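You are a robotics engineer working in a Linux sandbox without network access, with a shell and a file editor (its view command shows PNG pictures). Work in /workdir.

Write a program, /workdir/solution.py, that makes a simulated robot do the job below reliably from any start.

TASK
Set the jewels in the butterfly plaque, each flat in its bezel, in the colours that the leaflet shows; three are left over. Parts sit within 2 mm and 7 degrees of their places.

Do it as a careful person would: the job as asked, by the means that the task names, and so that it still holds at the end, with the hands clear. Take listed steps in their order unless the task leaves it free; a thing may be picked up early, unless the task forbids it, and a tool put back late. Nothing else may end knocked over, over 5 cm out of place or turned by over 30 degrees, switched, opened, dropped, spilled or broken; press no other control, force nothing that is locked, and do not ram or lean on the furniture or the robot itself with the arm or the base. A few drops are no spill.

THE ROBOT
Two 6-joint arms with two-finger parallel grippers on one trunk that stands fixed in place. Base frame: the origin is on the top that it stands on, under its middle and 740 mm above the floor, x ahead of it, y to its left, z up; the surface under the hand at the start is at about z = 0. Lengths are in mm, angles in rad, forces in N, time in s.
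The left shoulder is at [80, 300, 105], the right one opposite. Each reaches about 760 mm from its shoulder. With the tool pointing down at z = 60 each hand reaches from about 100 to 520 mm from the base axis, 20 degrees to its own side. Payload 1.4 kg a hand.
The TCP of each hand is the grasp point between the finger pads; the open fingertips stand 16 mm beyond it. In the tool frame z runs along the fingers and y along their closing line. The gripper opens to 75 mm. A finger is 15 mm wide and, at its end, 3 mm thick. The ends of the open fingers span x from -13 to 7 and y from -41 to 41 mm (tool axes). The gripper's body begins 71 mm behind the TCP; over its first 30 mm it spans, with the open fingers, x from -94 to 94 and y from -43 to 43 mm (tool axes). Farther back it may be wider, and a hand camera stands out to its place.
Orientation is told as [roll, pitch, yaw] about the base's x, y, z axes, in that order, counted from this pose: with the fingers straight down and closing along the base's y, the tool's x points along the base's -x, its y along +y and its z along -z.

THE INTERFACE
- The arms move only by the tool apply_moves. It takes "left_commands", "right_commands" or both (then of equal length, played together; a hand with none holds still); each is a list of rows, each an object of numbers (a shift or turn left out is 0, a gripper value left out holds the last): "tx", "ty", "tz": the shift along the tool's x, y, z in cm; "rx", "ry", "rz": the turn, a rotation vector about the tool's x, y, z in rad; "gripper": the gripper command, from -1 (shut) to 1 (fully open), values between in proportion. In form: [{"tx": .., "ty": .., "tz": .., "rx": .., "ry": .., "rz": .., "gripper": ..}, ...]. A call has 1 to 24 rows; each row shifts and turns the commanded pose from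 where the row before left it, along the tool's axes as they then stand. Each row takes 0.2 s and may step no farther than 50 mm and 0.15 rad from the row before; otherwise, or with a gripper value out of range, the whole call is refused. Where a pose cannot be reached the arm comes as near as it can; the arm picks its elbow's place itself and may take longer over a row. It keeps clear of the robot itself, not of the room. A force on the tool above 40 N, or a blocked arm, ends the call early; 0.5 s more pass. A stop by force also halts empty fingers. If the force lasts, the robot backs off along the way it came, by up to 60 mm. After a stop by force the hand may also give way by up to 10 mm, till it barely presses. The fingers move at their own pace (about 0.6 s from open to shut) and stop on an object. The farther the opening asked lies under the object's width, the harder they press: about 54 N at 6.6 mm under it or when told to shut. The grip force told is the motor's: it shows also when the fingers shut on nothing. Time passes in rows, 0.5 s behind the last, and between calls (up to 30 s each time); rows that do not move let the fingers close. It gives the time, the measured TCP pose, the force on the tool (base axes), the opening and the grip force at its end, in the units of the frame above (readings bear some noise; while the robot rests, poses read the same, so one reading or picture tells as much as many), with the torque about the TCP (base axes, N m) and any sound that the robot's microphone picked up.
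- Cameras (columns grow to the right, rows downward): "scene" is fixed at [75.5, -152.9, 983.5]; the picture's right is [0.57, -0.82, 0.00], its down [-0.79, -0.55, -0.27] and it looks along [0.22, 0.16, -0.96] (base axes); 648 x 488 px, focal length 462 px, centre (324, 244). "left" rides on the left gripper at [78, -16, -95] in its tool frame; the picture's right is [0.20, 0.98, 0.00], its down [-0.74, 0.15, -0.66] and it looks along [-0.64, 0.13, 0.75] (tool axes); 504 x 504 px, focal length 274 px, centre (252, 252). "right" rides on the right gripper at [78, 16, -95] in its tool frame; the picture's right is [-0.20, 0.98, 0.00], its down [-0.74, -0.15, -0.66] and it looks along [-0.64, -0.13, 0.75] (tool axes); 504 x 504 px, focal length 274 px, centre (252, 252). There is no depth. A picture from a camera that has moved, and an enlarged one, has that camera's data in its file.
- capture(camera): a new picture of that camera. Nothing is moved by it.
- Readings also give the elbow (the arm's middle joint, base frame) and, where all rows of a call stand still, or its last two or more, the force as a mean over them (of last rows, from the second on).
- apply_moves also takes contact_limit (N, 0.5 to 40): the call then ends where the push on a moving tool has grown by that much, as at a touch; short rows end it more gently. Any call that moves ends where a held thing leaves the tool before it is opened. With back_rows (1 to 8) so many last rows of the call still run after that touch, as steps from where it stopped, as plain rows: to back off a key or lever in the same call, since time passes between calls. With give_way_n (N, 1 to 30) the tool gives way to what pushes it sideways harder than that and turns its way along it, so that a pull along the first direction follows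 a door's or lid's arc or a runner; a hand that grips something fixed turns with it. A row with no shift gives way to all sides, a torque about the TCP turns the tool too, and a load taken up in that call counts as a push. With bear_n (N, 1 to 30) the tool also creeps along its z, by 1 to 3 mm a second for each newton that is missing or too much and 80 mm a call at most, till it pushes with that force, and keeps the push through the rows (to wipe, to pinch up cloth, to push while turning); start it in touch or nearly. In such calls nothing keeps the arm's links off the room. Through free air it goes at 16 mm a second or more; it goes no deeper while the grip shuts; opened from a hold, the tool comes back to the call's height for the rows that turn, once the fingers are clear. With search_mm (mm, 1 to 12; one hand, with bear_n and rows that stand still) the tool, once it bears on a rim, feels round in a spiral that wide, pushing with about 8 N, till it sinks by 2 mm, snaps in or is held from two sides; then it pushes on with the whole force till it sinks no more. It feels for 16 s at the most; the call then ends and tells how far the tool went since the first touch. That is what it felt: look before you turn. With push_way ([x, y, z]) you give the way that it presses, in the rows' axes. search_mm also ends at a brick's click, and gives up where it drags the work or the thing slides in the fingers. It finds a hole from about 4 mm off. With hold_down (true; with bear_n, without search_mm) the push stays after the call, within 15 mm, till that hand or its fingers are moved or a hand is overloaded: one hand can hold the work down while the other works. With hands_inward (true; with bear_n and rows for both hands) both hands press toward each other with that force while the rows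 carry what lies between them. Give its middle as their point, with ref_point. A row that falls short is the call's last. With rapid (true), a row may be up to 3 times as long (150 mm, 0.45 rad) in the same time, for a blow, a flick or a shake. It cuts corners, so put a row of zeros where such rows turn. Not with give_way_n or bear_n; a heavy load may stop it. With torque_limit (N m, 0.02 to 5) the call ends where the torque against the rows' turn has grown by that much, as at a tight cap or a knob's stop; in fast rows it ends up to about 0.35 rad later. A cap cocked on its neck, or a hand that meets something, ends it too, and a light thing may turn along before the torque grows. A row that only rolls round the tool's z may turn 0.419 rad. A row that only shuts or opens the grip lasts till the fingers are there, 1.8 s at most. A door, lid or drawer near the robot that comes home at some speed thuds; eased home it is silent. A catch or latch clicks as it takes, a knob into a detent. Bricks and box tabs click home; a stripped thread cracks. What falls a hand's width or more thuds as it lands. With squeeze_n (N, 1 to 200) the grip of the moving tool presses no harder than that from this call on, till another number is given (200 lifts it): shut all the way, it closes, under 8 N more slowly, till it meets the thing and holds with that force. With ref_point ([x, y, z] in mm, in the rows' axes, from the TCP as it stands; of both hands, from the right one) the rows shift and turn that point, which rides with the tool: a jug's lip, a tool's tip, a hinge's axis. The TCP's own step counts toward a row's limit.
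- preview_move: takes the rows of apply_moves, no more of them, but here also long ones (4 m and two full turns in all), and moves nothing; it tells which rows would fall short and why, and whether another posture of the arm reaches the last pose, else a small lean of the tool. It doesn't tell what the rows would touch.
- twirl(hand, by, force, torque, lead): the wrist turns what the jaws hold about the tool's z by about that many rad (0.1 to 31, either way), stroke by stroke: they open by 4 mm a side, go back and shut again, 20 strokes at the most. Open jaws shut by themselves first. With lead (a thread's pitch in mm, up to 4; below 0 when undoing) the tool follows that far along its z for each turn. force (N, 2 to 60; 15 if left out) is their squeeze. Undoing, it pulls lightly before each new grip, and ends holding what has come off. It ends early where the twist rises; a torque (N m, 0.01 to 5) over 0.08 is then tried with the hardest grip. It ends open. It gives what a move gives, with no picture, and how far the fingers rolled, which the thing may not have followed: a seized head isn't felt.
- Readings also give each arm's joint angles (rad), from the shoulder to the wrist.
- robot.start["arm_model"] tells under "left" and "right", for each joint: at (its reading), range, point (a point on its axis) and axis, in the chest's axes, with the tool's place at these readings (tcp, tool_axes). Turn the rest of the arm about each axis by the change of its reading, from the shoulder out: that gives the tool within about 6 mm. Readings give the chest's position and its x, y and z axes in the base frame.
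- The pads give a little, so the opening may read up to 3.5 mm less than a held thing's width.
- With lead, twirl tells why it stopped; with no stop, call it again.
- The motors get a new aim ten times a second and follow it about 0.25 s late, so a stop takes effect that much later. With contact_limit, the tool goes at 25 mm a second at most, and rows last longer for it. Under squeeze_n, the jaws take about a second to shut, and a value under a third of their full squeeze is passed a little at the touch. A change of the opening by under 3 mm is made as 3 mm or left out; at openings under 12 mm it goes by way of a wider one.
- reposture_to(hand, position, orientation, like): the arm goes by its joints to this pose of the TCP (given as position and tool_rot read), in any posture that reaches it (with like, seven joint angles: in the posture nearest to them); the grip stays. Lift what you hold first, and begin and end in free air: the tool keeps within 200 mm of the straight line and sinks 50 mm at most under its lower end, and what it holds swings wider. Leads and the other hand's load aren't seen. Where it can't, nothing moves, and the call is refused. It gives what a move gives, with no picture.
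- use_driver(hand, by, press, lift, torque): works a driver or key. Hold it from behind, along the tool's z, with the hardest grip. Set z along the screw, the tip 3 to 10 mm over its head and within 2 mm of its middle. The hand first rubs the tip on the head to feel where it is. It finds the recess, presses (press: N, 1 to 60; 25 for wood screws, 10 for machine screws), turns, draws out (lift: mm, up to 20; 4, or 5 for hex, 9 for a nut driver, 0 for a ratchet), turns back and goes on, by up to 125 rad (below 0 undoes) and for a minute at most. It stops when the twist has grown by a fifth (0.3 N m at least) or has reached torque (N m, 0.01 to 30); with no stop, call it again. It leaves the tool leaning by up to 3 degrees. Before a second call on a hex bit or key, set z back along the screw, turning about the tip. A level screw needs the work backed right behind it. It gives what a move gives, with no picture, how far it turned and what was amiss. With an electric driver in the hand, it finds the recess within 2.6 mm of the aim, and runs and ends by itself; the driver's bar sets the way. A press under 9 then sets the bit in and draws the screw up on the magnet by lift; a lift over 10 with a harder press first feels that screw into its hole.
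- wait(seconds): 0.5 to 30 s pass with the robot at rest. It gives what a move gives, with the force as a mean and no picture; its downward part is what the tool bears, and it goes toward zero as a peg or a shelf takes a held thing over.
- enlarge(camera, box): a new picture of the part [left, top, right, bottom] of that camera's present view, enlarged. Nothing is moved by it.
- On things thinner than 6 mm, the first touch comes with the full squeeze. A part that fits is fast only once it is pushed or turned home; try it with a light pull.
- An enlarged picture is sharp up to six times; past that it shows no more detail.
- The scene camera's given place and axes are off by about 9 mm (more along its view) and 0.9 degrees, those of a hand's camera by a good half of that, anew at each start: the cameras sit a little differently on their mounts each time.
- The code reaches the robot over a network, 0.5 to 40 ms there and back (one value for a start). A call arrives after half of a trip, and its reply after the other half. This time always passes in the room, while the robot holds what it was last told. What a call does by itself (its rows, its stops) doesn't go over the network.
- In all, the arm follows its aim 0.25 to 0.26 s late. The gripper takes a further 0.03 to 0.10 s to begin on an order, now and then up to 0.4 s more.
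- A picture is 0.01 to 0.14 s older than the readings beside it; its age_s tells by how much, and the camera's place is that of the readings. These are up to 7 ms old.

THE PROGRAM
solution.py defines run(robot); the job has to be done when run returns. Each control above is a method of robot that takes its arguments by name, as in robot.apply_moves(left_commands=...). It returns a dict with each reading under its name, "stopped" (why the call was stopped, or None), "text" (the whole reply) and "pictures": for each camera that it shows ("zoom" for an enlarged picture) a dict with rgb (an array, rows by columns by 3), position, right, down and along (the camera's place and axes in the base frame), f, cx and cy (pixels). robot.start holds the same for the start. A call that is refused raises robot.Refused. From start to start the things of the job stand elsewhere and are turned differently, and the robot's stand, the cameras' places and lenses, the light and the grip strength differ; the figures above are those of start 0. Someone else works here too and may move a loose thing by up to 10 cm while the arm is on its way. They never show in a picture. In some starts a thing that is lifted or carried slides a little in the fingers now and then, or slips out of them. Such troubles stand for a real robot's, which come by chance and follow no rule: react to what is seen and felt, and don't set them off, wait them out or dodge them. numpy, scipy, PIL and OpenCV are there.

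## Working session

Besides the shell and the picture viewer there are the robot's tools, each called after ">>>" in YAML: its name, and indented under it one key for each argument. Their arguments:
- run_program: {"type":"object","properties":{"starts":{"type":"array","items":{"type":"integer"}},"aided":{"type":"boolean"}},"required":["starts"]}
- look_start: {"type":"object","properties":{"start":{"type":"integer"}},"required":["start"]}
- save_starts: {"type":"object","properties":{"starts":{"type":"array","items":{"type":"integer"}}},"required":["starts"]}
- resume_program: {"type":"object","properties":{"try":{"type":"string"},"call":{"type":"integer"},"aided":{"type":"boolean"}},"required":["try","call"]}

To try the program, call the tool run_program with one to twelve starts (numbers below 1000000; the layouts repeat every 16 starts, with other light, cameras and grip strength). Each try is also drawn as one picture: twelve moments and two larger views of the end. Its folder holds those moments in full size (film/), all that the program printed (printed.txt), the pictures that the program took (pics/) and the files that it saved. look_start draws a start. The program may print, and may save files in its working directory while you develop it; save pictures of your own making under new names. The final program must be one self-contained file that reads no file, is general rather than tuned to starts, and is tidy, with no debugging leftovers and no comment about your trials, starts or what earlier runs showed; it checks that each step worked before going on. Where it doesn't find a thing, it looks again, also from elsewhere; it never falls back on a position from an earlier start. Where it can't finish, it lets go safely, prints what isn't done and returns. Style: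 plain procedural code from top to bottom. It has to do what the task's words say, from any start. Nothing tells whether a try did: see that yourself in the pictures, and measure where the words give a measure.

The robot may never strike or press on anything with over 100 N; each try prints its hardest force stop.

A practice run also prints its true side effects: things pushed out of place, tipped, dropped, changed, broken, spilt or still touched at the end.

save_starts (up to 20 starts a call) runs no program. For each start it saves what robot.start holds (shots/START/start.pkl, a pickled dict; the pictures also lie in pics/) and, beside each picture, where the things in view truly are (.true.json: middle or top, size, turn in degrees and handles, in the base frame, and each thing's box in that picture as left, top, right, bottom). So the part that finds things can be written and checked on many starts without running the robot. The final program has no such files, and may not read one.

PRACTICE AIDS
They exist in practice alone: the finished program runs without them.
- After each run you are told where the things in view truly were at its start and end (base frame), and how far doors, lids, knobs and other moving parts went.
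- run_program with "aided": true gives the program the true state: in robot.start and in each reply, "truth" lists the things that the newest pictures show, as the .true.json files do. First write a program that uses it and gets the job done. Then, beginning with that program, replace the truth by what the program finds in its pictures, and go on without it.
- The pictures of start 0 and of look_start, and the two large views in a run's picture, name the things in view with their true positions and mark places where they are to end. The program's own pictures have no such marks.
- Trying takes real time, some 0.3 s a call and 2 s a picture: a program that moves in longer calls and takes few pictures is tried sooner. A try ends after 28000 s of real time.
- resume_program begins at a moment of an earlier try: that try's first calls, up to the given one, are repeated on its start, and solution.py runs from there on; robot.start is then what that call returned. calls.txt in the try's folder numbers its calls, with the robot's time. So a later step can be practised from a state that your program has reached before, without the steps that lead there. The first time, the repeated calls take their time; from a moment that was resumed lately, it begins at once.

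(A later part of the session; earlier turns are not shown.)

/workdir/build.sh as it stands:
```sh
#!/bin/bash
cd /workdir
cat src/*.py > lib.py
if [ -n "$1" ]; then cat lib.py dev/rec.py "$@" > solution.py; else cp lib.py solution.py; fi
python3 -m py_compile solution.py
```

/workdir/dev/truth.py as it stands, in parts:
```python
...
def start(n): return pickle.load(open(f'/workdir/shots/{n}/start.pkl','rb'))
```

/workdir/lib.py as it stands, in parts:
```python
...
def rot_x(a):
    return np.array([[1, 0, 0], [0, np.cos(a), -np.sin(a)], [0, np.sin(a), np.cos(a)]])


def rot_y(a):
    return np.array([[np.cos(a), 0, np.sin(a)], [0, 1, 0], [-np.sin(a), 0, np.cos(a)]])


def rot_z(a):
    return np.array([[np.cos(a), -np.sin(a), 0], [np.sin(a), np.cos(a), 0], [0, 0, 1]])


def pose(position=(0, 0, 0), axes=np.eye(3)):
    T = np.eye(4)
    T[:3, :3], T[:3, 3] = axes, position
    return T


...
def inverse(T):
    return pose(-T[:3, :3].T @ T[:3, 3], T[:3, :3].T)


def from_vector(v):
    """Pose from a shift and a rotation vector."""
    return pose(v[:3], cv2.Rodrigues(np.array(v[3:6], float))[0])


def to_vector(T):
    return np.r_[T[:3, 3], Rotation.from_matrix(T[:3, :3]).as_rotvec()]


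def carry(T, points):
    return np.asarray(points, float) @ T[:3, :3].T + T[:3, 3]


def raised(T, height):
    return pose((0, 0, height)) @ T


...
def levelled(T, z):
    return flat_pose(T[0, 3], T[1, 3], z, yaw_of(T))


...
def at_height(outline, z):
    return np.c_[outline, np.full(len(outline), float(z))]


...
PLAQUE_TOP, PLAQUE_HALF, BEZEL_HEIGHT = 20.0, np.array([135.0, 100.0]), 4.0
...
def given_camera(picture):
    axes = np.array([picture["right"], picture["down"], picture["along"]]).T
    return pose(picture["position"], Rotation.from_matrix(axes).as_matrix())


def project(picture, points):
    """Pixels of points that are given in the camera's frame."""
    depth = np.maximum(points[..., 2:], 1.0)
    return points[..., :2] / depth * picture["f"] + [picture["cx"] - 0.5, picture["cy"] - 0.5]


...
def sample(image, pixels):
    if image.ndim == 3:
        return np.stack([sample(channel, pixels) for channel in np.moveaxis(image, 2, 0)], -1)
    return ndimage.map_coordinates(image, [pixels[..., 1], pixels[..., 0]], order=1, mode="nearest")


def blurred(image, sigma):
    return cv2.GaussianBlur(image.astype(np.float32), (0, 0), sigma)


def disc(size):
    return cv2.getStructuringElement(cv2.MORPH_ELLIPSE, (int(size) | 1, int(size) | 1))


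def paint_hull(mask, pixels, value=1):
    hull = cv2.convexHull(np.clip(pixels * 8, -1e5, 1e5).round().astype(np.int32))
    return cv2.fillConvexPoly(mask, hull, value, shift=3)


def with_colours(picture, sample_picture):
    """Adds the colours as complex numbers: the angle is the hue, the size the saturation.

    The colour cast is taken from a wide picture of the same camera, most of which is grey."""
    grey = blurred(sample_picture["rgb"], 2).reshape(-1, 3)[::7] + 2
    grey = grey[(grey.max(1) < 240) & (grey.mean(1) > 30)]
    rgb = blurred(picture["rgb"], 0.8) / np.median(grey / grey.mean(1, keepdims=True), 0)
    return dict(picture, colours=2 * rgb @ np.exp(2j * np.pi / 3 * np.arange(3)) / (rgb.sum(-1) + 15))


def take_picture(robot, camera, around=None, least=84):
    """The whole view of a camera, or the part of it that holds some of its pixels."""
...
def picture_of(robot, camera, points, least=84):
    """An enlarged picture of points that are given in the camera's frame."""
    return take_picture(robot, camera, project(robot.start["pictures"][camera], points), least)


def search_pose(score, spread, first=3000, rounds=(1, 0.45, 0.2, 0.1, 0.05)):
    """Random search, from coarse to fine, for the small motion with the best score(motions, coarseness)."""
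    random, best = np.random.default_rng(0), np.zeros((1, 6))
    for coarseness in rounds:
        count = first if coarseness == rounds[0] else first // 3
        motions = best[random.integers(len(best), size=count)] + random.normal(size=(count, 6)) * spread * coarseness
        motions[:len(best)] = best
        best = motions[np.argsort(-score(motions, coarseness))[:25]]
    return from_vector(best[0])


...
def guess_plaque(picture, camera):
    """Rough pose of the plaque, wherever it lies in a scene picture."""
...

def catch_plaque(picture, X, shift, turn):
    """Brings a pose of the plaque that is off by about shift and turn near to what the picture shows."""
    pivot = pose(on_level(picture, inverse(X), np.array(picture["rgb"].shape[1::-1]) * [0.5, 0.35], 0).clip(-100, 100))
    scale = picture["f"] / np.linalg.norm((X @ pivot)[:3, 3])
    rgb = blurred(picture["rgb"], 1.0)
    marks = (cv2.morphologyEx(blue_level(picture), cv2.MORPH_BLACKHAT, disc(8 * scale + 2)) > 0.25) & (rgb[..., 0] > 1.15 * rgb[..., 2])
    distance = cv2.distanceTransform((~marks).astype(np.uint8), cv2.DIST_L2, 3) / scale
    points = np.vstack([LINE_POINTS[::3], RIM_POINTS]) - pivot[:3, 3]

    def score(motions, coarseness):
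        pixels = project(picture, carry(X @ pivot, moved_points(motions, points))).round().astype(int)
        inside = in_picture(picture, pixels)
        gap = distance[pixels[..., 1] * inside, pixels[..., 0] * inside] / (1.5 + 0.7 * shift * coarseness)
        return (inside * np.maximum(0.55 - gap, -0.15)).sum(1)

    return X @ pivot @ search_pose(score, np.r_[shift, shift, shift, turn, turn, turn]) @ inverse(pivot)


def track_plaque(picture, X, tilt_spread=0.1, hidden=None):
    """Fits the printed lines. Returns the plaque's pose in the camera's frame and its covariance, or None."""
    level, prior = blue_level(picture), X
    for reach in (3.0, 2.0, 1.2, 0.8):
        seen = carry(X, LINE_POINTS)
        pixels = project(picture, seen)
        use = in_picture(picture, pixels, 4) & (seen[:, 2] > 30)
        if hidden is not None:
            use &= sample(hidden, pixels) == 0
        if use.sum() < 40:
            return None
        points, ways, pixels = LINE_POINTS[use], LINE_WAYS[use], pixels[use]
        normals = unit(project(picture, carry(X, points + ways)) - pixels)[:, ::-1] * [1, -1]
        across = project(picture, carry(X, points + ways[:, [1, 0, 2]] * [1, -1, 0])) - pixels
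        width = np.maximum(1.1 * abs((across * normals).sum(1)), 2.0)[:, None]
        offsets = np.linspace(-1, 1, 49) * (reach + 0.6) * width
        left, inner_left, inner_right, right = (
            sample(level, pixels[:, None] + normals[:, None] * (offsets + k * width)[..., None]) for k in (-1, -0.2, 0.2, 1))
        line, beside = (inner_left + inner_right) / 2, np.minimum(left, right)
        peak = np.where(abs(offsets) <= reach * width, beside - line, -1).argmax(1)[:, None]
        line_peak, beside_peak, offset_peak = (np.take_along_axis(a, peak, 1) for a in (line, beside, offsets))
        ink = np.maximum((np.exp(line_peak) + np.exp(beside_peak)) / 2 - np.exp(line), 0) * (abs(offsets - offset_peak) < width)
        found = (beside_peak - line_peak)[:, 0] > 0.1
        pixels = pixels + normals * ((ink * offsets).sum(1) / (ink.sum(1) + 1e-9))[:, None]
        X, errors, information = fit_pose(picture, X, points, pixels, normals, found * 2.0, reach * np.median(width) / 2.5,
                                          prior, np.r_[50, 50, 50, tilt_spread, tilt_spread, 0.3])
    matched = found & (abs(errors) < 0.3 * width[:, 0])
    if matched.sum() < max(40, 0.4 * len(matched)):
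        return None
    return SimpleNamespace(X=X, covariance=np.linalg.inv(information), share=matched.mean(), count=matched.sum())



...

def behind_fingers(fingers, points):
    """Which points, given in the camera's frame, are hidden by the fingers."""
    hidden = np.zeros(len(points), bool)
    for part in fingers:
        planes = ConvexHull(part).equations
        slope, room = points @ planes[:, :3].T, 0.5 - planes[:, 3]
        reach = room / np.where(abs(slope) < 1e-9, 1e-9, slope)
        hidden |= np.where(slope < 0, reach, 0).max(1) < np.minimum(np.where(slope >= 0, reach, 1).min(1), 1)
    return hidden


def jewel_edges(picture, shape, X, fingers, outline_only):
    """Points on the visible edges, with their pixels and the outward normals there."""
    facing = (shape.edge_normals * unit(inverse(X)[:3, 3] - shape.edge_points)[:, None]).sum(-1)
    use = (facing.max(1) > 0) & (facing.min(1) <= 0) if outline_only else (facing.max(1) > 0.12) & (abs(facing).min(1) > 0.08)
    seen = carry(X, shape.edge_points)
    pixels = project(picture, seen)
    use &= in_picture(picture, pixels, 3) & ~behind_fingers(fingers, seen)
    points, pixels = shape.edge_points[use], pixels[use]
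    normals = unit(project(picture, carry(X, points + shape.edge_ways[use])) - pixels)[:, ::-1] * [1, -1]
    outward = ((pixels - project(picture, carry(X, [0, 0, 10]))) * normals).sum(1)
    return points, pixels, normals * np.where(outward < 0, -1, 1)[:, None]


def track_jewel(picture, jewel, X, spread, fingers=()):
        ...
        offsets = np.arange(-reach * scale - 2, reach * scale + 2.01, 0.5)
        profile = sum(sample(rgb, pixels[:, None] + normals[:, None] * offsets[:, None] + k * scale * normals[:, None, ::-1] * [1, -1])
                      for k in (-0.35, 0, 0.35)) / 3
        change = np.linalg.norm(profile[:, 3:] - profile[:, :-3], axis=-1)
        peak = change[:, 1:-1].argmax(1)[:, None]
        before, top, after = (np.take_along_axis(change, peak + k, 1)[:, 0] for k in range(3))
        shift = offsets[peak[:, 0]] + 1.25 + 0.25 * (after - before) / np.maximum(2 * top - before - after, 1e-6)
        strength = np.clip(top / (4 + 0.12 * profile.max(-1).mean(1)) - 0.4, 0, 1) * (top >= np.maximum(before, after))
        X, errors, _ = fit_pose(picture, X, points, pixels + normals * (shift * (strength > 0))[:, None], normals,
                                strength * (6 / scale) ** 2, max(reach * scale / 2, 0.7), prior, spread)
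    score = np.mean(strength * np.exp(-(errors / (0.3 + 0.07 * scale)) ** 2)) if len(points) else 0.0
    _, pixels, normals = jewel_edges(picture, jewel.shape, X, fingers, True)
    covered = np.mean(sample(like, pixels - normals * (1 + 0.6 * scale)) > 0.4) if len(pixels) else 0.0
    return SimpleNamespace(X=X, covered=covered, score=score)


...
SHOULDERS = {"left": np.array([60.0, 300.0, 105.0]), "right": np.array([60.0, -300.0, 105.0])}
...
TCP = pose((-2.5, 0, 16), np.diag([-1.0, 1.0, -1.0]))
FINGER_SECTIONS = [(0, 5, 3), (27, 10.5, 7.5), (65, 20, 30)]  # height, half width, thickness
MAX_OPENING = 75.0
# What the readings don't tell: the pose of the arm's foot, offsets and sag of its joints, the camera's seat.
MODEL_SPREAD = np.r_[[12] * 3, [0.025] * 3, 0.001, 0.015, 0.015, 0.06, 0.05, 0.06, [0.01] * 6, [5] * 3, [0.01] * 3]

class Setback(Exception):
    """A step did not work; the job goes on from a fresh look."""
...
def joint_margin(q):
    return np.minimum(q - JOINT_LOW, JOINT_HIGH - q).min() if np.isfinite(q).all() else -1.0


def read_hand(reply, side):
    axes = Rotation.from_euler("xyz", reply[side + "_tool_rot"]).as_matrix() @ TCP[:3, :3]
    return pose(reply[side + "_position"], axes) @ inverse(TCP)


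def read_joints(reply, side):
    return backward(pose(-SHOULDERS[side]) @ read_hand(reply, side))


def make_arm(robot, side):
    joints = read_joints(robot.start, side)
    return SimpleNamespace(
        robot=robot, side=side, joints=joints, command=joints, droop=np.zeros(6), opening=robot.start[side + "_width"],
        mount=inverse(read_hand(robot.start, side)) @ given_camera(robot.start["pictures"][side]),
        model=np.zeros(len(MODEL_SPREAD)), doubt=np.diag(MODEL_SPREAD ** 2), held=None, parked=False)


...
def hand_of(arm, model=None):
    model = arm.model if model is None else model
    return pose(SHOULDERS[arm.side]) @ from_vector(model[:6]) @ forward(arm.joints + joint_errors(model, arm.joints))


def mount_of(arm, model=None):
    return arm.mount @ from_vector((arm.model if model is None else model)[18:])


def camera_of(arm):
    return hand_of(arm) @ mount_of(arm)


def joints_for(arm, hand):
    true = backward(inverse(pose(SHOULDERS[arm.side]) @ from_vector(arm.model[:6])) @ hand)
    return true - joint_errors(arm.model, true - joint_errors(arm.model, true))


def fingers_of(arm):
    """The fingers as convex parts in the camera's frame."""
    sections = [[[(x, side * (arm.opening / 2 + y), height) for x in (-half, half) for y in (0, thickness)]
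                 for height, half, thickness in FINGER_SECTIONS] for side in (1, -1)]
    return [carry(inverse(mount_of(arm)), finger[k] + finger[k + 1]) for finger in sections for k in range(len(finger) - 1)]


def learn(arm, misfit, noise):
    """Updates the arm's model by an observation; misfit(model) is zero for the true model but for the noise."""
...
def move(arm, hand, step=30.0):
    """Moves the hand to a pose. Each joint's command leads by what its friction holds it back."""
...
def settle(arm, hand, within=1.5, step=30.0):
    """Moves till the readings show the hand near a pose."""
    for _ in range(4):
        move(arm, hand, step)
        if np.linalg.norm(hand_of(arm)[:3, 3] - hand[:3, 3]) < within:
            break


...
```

```bash
cd /workdir && python3 - <<'E'
s=open('src/50_arms.py').read()
s=s.replace('''        mount=inverse(read_hand(robot.start, side)) @ given_camera(robot.start["pictures"][side]),
''','')
s=s.replace('''    return arm.mount @ from_vector(''','''    return CAMERA_MOUNTS[arm.side] @ from_vector(''')
s=s.replace('''FINGER_SECTIONS =''','''CAMERA_MOUNTS = {side: pose((-80.5, -16 * sign, 111), rot_z(np.pi / 2 + 0.2043 * sign) @ rot_x(2.425))
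                 for side, sign in (("left", 1), ("right", -1))}
FINGER_SECTIONS =''')
s=s.replace("MODEL_SPREAD = np.r_[[12] * 3, [0.025] * 3,","MODEL_SPREAD = np.r_[20, 20, 6, 0.025, 0.025, 0.03,")
open('src/50_arms.py','w').write(s)
s=open('src/30_plaque.py').read()
s=s.replace('''def catch_plaque(picture, X, shift, turn):
    """Brings a pose of the plaque that is off by about shift and turn near to what the picture shows."""
''','''def catch_plaque(picture, X, spread):
    """Brings a pose of the plaque, which is off by about spread, near to what the picture shows."""
''').replace("0.7 * shift * coarseness","0.7 * spread[0] * coarseness").replace("np.r_[shift, shift, shift, turn, turn, turn]","np.array(spread)")
open('src/30_plaque.py','w').write(s)
E
cat > src/60_calibration.py <<'E'


# ---------------------------------------------------------------- where things are

TRAVEL_HEIGHT = 68.0
NEAR, FAR = (5, 5, 3, 0.015, 0.015, 0.02), (22, 22, 12, 0.06, 0.06, 0.08)  # how far off the plaque may seem


def upright_hand(arm, radius, bearing, height, turn=0.0, pitch=0.0):
    """A pose of the hand, told from the arm's foot."""
    place = SHOULDERS[arm.side] * [1, 1, 0] + rot_z(bearing) @ [radius, 0, height]
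    return pose(place, rot_z(bearing) @ rot_y(pitch) @ rot_z(turn))


def bearing_of(arm, place):
    offset = place[:2] - SHOULDERS[arm.side][:2]
    return np.linalg.norm(offset), np.arctan2(offset[1], offset[0])


def room_for(arm, hand):
    """How easily the arm takes a pose: above 0 it is within its joints' ranges and clear of the robot."""
    camera = carry(hand, CAMERA_MOUNTS[arm.side][:3, 3])
    from_foot = min(bearing_of(arm, place)[0] for place in (camera, hand[:3, 3]))
    from_mast = min(np.linalg.norm(place[:2]) for place in (camera, hand[:3, 3]))
    return min(joint_margin(joints_for(arm, hand)) - 0.06, (from_foot - 95) / 200, (from_mast - 110) / 200)


def lift(arm, height=TRAVEL_HEIGHT):
    hand = hand_of(arm)
    if hand[2, 3] < height - 8:
        move(arm, raised(hand, height - hand[2, 3]), 15.0)


def park(job, arm):
    """Takes an arm out of the way, to its own side of the plaque."""
    if not arm.parked:
        side = np.sign(SHOULDERS[arm.side][1])
        outward = np.clip((side * job.plaque[1, 3] + 340 - 300) / 250, 0, 0.85)
        lift(arm)
        move(arm, upright_hand(arm, 250, side * np.arcsin(outward), 100))
        arm.parked = True


def travel(job, arm, hand):
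    """Goes to a pose above the things on the table, with the other arm out of the way."""
    for other in job.arms:
        if other is not arm:
            park(job, other)
    lift(arm)
    settle(arm, hand, within=5.0)


def find_plaque(job):
    picture = take_picture(job.robot, "scene")
    X = inverse(job.scene) @ guess_plaque(picture, job.scene)
    close = picture_of(job.robot, "scene", carry(X, at_height(1.15 * PLAQUE_HALF * [(1, 1), (-1, 1), (-1, -1), (1, -1)], 0)))
    job.plaque = levelled(job.scene @ catch_plaque(close, X, (5, 5, 0, 0, 0, 0.03)), PLAQUE_TOP)


def see_plaque(job, arm, picture, spreads):
    """The plaque's pose as a hand camera shows it. It corrects the arm's model, or the plaque's place if that changed."""
    expected = inverse(camera_of(arm)) @ job.plaque
    for spread in spreads:
        X = track_plaque(picture, expected if spread is None else catch_plaque(picture, expected, spread), fingers_of(arm))
        if X is not None:
            break
    else:
        return None
    shift = to_vector(inverse(expected) @ X)
    if arm.calibrated and (np.linalg.norm(shift[:2]) > 6 or abs(shift[5]) > 0.03):
        job.plaque = levelled(camera_of(arm) @ X, PLAQUE_TOP)
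    learn(arm, lambda model: to_vector(inverse(hand_of(arm, model)) @ job.plaque @ inverse(mount_of(arm, model) @ X)),
          np.array([0.8, 0.8, 0.5, 0.004, 0.004, 0.004]))
    return camera_of(arm) @ X


def find_fingertip(picture, pixel):
    """The end of a dark finger that points up into a bright part of the picture, near a pixel."""
    level, scale = blurred(picture["rgb"].max(-1), 1.0), picture["f"] / 140
    rows, columns = np.indices(level.shape)
    window = (abs(columns - pixel[0]) < 16 * scale) & (abs(rows - pixel[1]) < 14 * scale)
    dark, bright = np.percentile(level[window], [4, 70])
    mask = cv2.morphologyEx(((level < 0.65 * dark + 0.35 * bright) & window).astype(np.uint8), cv2.MORPH_OPEN, disc(1.2 * scale))
    labels = ndimage.label(mask)[0]
    finger = labels == np.bincount(labels[labels > 0], minlength=2)[1:].argmax() + 1
    if bright < 1.6 * dark or finger.sum() < 10 * scale ** 2 or rows[finger].min() < pixel[1] - 13 * scale:
        return None
    top = rows[finger].min()
    return np.array([columns[finger & (rows < top + 0.7 * scale)].mean(), top - 0.5])


def see_fingertips(arm):
    """Learns how the camera sits on the hand from where it sees the open fingertips."""
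    tips = np.array([(-FINGER_SECTIONS[0][1], side * (arm.opening / 2 + 1.8), 0) for side in (1, -1)])
    pictures = [picture_of(arm.robot, arm.side, [tip]) for tip in carry(inverse(mount_of(arm)), tips)]

    def expected(model):
        return np.array([project(*pair) for pair in zip(pictures, carry(inverse(mount_of(arm, model)), tips))])

    found = [find_fingertip(*pair) for pair in zip(pictures, expected(arm.model))]
    if any(pixel is None for pixel in found):
        return False
    errors = (np.array(found) - expected(arm.model)) * 140 / pictures[0]["f"]
    if abs(errors[0] - errors[1]).max() > 8:
        return False
    learn(arm, lambda model: (expected(model) - found).ravel() * 140 / pictures[0]["f"], np.full(4, 0.3))
    return True


def viewpoint(job, arm, height, turn, shift):
    """A pose from which the camera sees the plaque behind the fingertips, or None."""
    radius, bearing = bearing_of(arm, carry(job.plaque, [*shift, 0]))
    for pitch, short in [(0, 0), (0, -35), (-0.2, 0), (0, 35), (-0.2, 35), (-0.4, 0), (-0.4, 40), (-0.55, 40), (-0.55, 90)]:
        hand = upright_hand(arm, radius - short, bearing, PLAQUE_TOP, turn, pitch)
        way = hand[:3, :3] @ CAMERA_MOUNTS[arm.side][:3, 3]
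        hand[:3, 3] += way * (height - PLAQUE_TOP) / way[2]
        if room_for(arm, hand) > 0.02:
            return hand
    return None


def calibrate(job, arm):
    """Looks at the plaque and the fingertips from several sides, to learn where the hand truly is."""
    views, tips_seen = 0, False
    for height, turn, shift in [(100, 0, (0, 0)), (75, 0.9, (0, 0)), (75, -0.9, (0, 0)), (70, 0, (40, 0)),
                                (70, 0.5, (-40, 0)), (70, -0.5, (0, 30)), (90, 1.3, (0, -30)), (90, -1.3, (0, 0))]:
        hand = viewpoint(job, arm, height if views else 100, turn, shift)
        if hand is None:
            continue
        travel(job, arm, hand)
        if see_plaque(job, arm, take_picture(job.robot, arm.side), [FAR, np.multiply(FAR, 0.5), np.multiply(FAR, 1.6)]) is None:
            find_plaque(job)
            continue
        views += 1
        tips_seen = tips_seen or (views > 1 and see_fingertips(arm))
        if views >= 3 and tips_seen:
            arm.calibrated = True
            return
    raise Setback(f"the {arm.side} camera does not show the plaque and the fingertips")
E
python3 - <<'E'
s=open('/workdir/src/50_arms.py').read()
s=s.replace("held=None, parked=False","held=None, parked=False, calibrated=False")
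open('/workdir/src/50_arms.py','w').write(s)
s=open('/workdir/src/40_jewels.py').read()
a=s.index('def behind_fingers');b=s.index('def jewel_edges')
bf=s[a:b];s=s[:a]+s[b:]
open('/workdir/src/40_jewels.py','w').write(s)
s=open('/workdir/src/20_pictures.py').read()
s=s.replace('def search_pose',bf+'def search_pose').replace('''    return take_picture(robot, camera, project(robot.start["pictures"][camera], points), least)''','''    return take_picture(robot, camera, project(robot.start["pictures"][camera], np.array(points)), least)''')
a=s.index('def paint_hull');b=s.index('def with_colours');s=s[:a]+s[b:]
open('/workdir/src/20_pictures.py','w').write(s)
s=open('/workdir/src/30_plaque.py').read()
s=s.replace('''def track_plaque(picture, X, tilt_spread=0.1, hidden=None):
    """Fits the printed lines. Returns the plaque's pose in the camera's frame and its covariance, or None."""''','''def track_plaque(picture, X, fingers):
    """Fits the printed lines. Returns the plaque's pose in the camera's frame, or None if they do not fit."""''')
s=s.replace('''(seen[:, 2] > 30)
        if hidden is not None:
            use &= sample(hidden, pixels) == 0
''','''(seen[:, 2] > 30) & ~behind_fingers(fingers, seen)
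''').replace("tilt_spread, tilt_spread, 0.3","0.1, 0.1, 0.3").replace("X, errors, information = fit_pose","X, errors, _ = fit_pose")
a=s.index("    if matched.sum() < max");s=s[:a]+"    return X if matched.sum() >= max(40, 0.45 * len(matched)) else None\n"
open('/workdir/src/30_plaque.py','w').write(s)
E
./build.sh && cat > dev/t5.py <<'E'
import sys;sys.path.insert(0,'/workdir')
from lib import *
import lib,pickle,time
np.set_printoptions(suppress=True,linewidth=170,precision=2)
D=pickle.load(open('runs/004_start3/log.pkl','rb'))
class R: start=D['start']
job=SimpleNamespace(robot=R,scene=given_camera(R.start['pictures']['scene']))
p=R.start['pictures']['scene'];job.plaque=guess_plaque(p,job.scene);print(to_vector(job.plaque))
ims=[]
for h in('left','right'):
    E=[e for e in D['log'] if e['kind']=='pic' and e['cam']==h and e['tag']=='view']
    ok=[]
    for e in E:
        a=make_arm(R,h);a.joints=read_joints(e['r'],h);ok.append(int(see_plaque(job,a,e['pic'],[FAR]) is not None))
    print('cold',ok)
    a=make_arm(R,h)
    for k,e in enumerate(E):
        a.joints=read_joints(e['r'],h);C0=hand_of(a);t=time.time();r=see_plaque(job,a,e['pic'],[FAR,np.multiply(FAR,.5),np.multiply(FAR,1.6)] if k<3 else [None,NEAR,FAR])
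        if k<8 or r is None:print(k,r is not None,to_vector(inverse(C0)@hand_of(a))*[1,1,1,57,57,57],round(time.time()-t,1))
    print(a.model*np.where(MODEL_SPREAD<1,100,1))
    e=E[0];im=(255*(e['pic']['rgb']/255*1.6).clip(0,1)**0.6).astype(np.uint8)
    for part in fingers_of(a): cv2.polylines(im,[cv2.convexHull(project(e['pic'],part).astype(np.int32))],True,(255,0,0),1)
    ims.append(im)
cv2.imwrite('tmp/a.png',np.hstack(ims)[:,:,::-1])
E
python3 dev/t5.py
```

```text
[245.    67.5   20.     0.     0.    -1.47]
cold [0, 1, 1, 1, 1, 1, 1, 1, 1, 1, 1, 1, 1, 1, 1, 1, 1, 1, 1, 1, 0, 1]
0 True [12.67 -0.48 -4.72 -2.13 -3.25  1.01] 0.8
1 True [ 1.07 -6.72 -0.74 -0.07  0.1   0.04] 0.4
2 True [-1.69  0.19 -0.21  0.17  0.45 -0.07] 0.4
3 True [ 1.16 -2.48 -3.22  0.11 -0.18 -0.17] 0.0
4 True [-0.57  2.34 -0.4   0.14  0.31  0.07] 0.0
5 True [-0.28 -1.35 -0.2  -0.09  0.12 -0.27] 0.0
6 True [-0.01  0.5   0.1   0.02  0.03  0.02] 0.0
7 True [-0.27 -0.16  0.06  0.03  0.02 -0.13] 0.0
[-7.71  2.33 -0.89  0.16 -2.2  -0.52 -0.    1.27  0.34 -5.66  2.01  1.4  -0.71  0.36  0.46 -1.04 -0.78  0.02  1.7   2.43  8.67 -0.46 -0.22 -0.44]
cold [1, 1, 1, 1, 1, 1, 1, 1, 1, 0, 1, 1, 1, 1, 1, 0, 1, 1, 1, 1, 0, 0]
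0 True [ 8.88 -6.17 -9.88 -1.51  1.2   5.21] 0.4
1 True [ 0.87  1.61  0.57  0.11 -0.38  0.25] 0.4
2 True [-2.84 -1.09 -0.23 -0.26 -0.04  0.13] 0.4
3 True [-0.04 -0.26 -0.08 -0.08  0.01 -0.01] 0.1
4 True [-0.23 -0.    0.06  0.02 -0.01 -0.02] 0.1
5 True [ 0.14  1.41  0.89 -0.08  0.04  0.18] 0.1
6 True [-0.07 -0.06 -0.01 -0.01  0.03 -0.02] 0.1
7 True [ 0.01  0.24 -0.06  0.01 -0.03  0.  ] 0.1
[15.53  5.8  -1.11 -0.39 -1.11  1.48  0.    0.13  0.56  2.36 -0.3   7.51 -0.65  0.3   0.26 -1.39 -0.58  0.07  1.56 -0.12  4.08  0.81  0.56  0.08]
```

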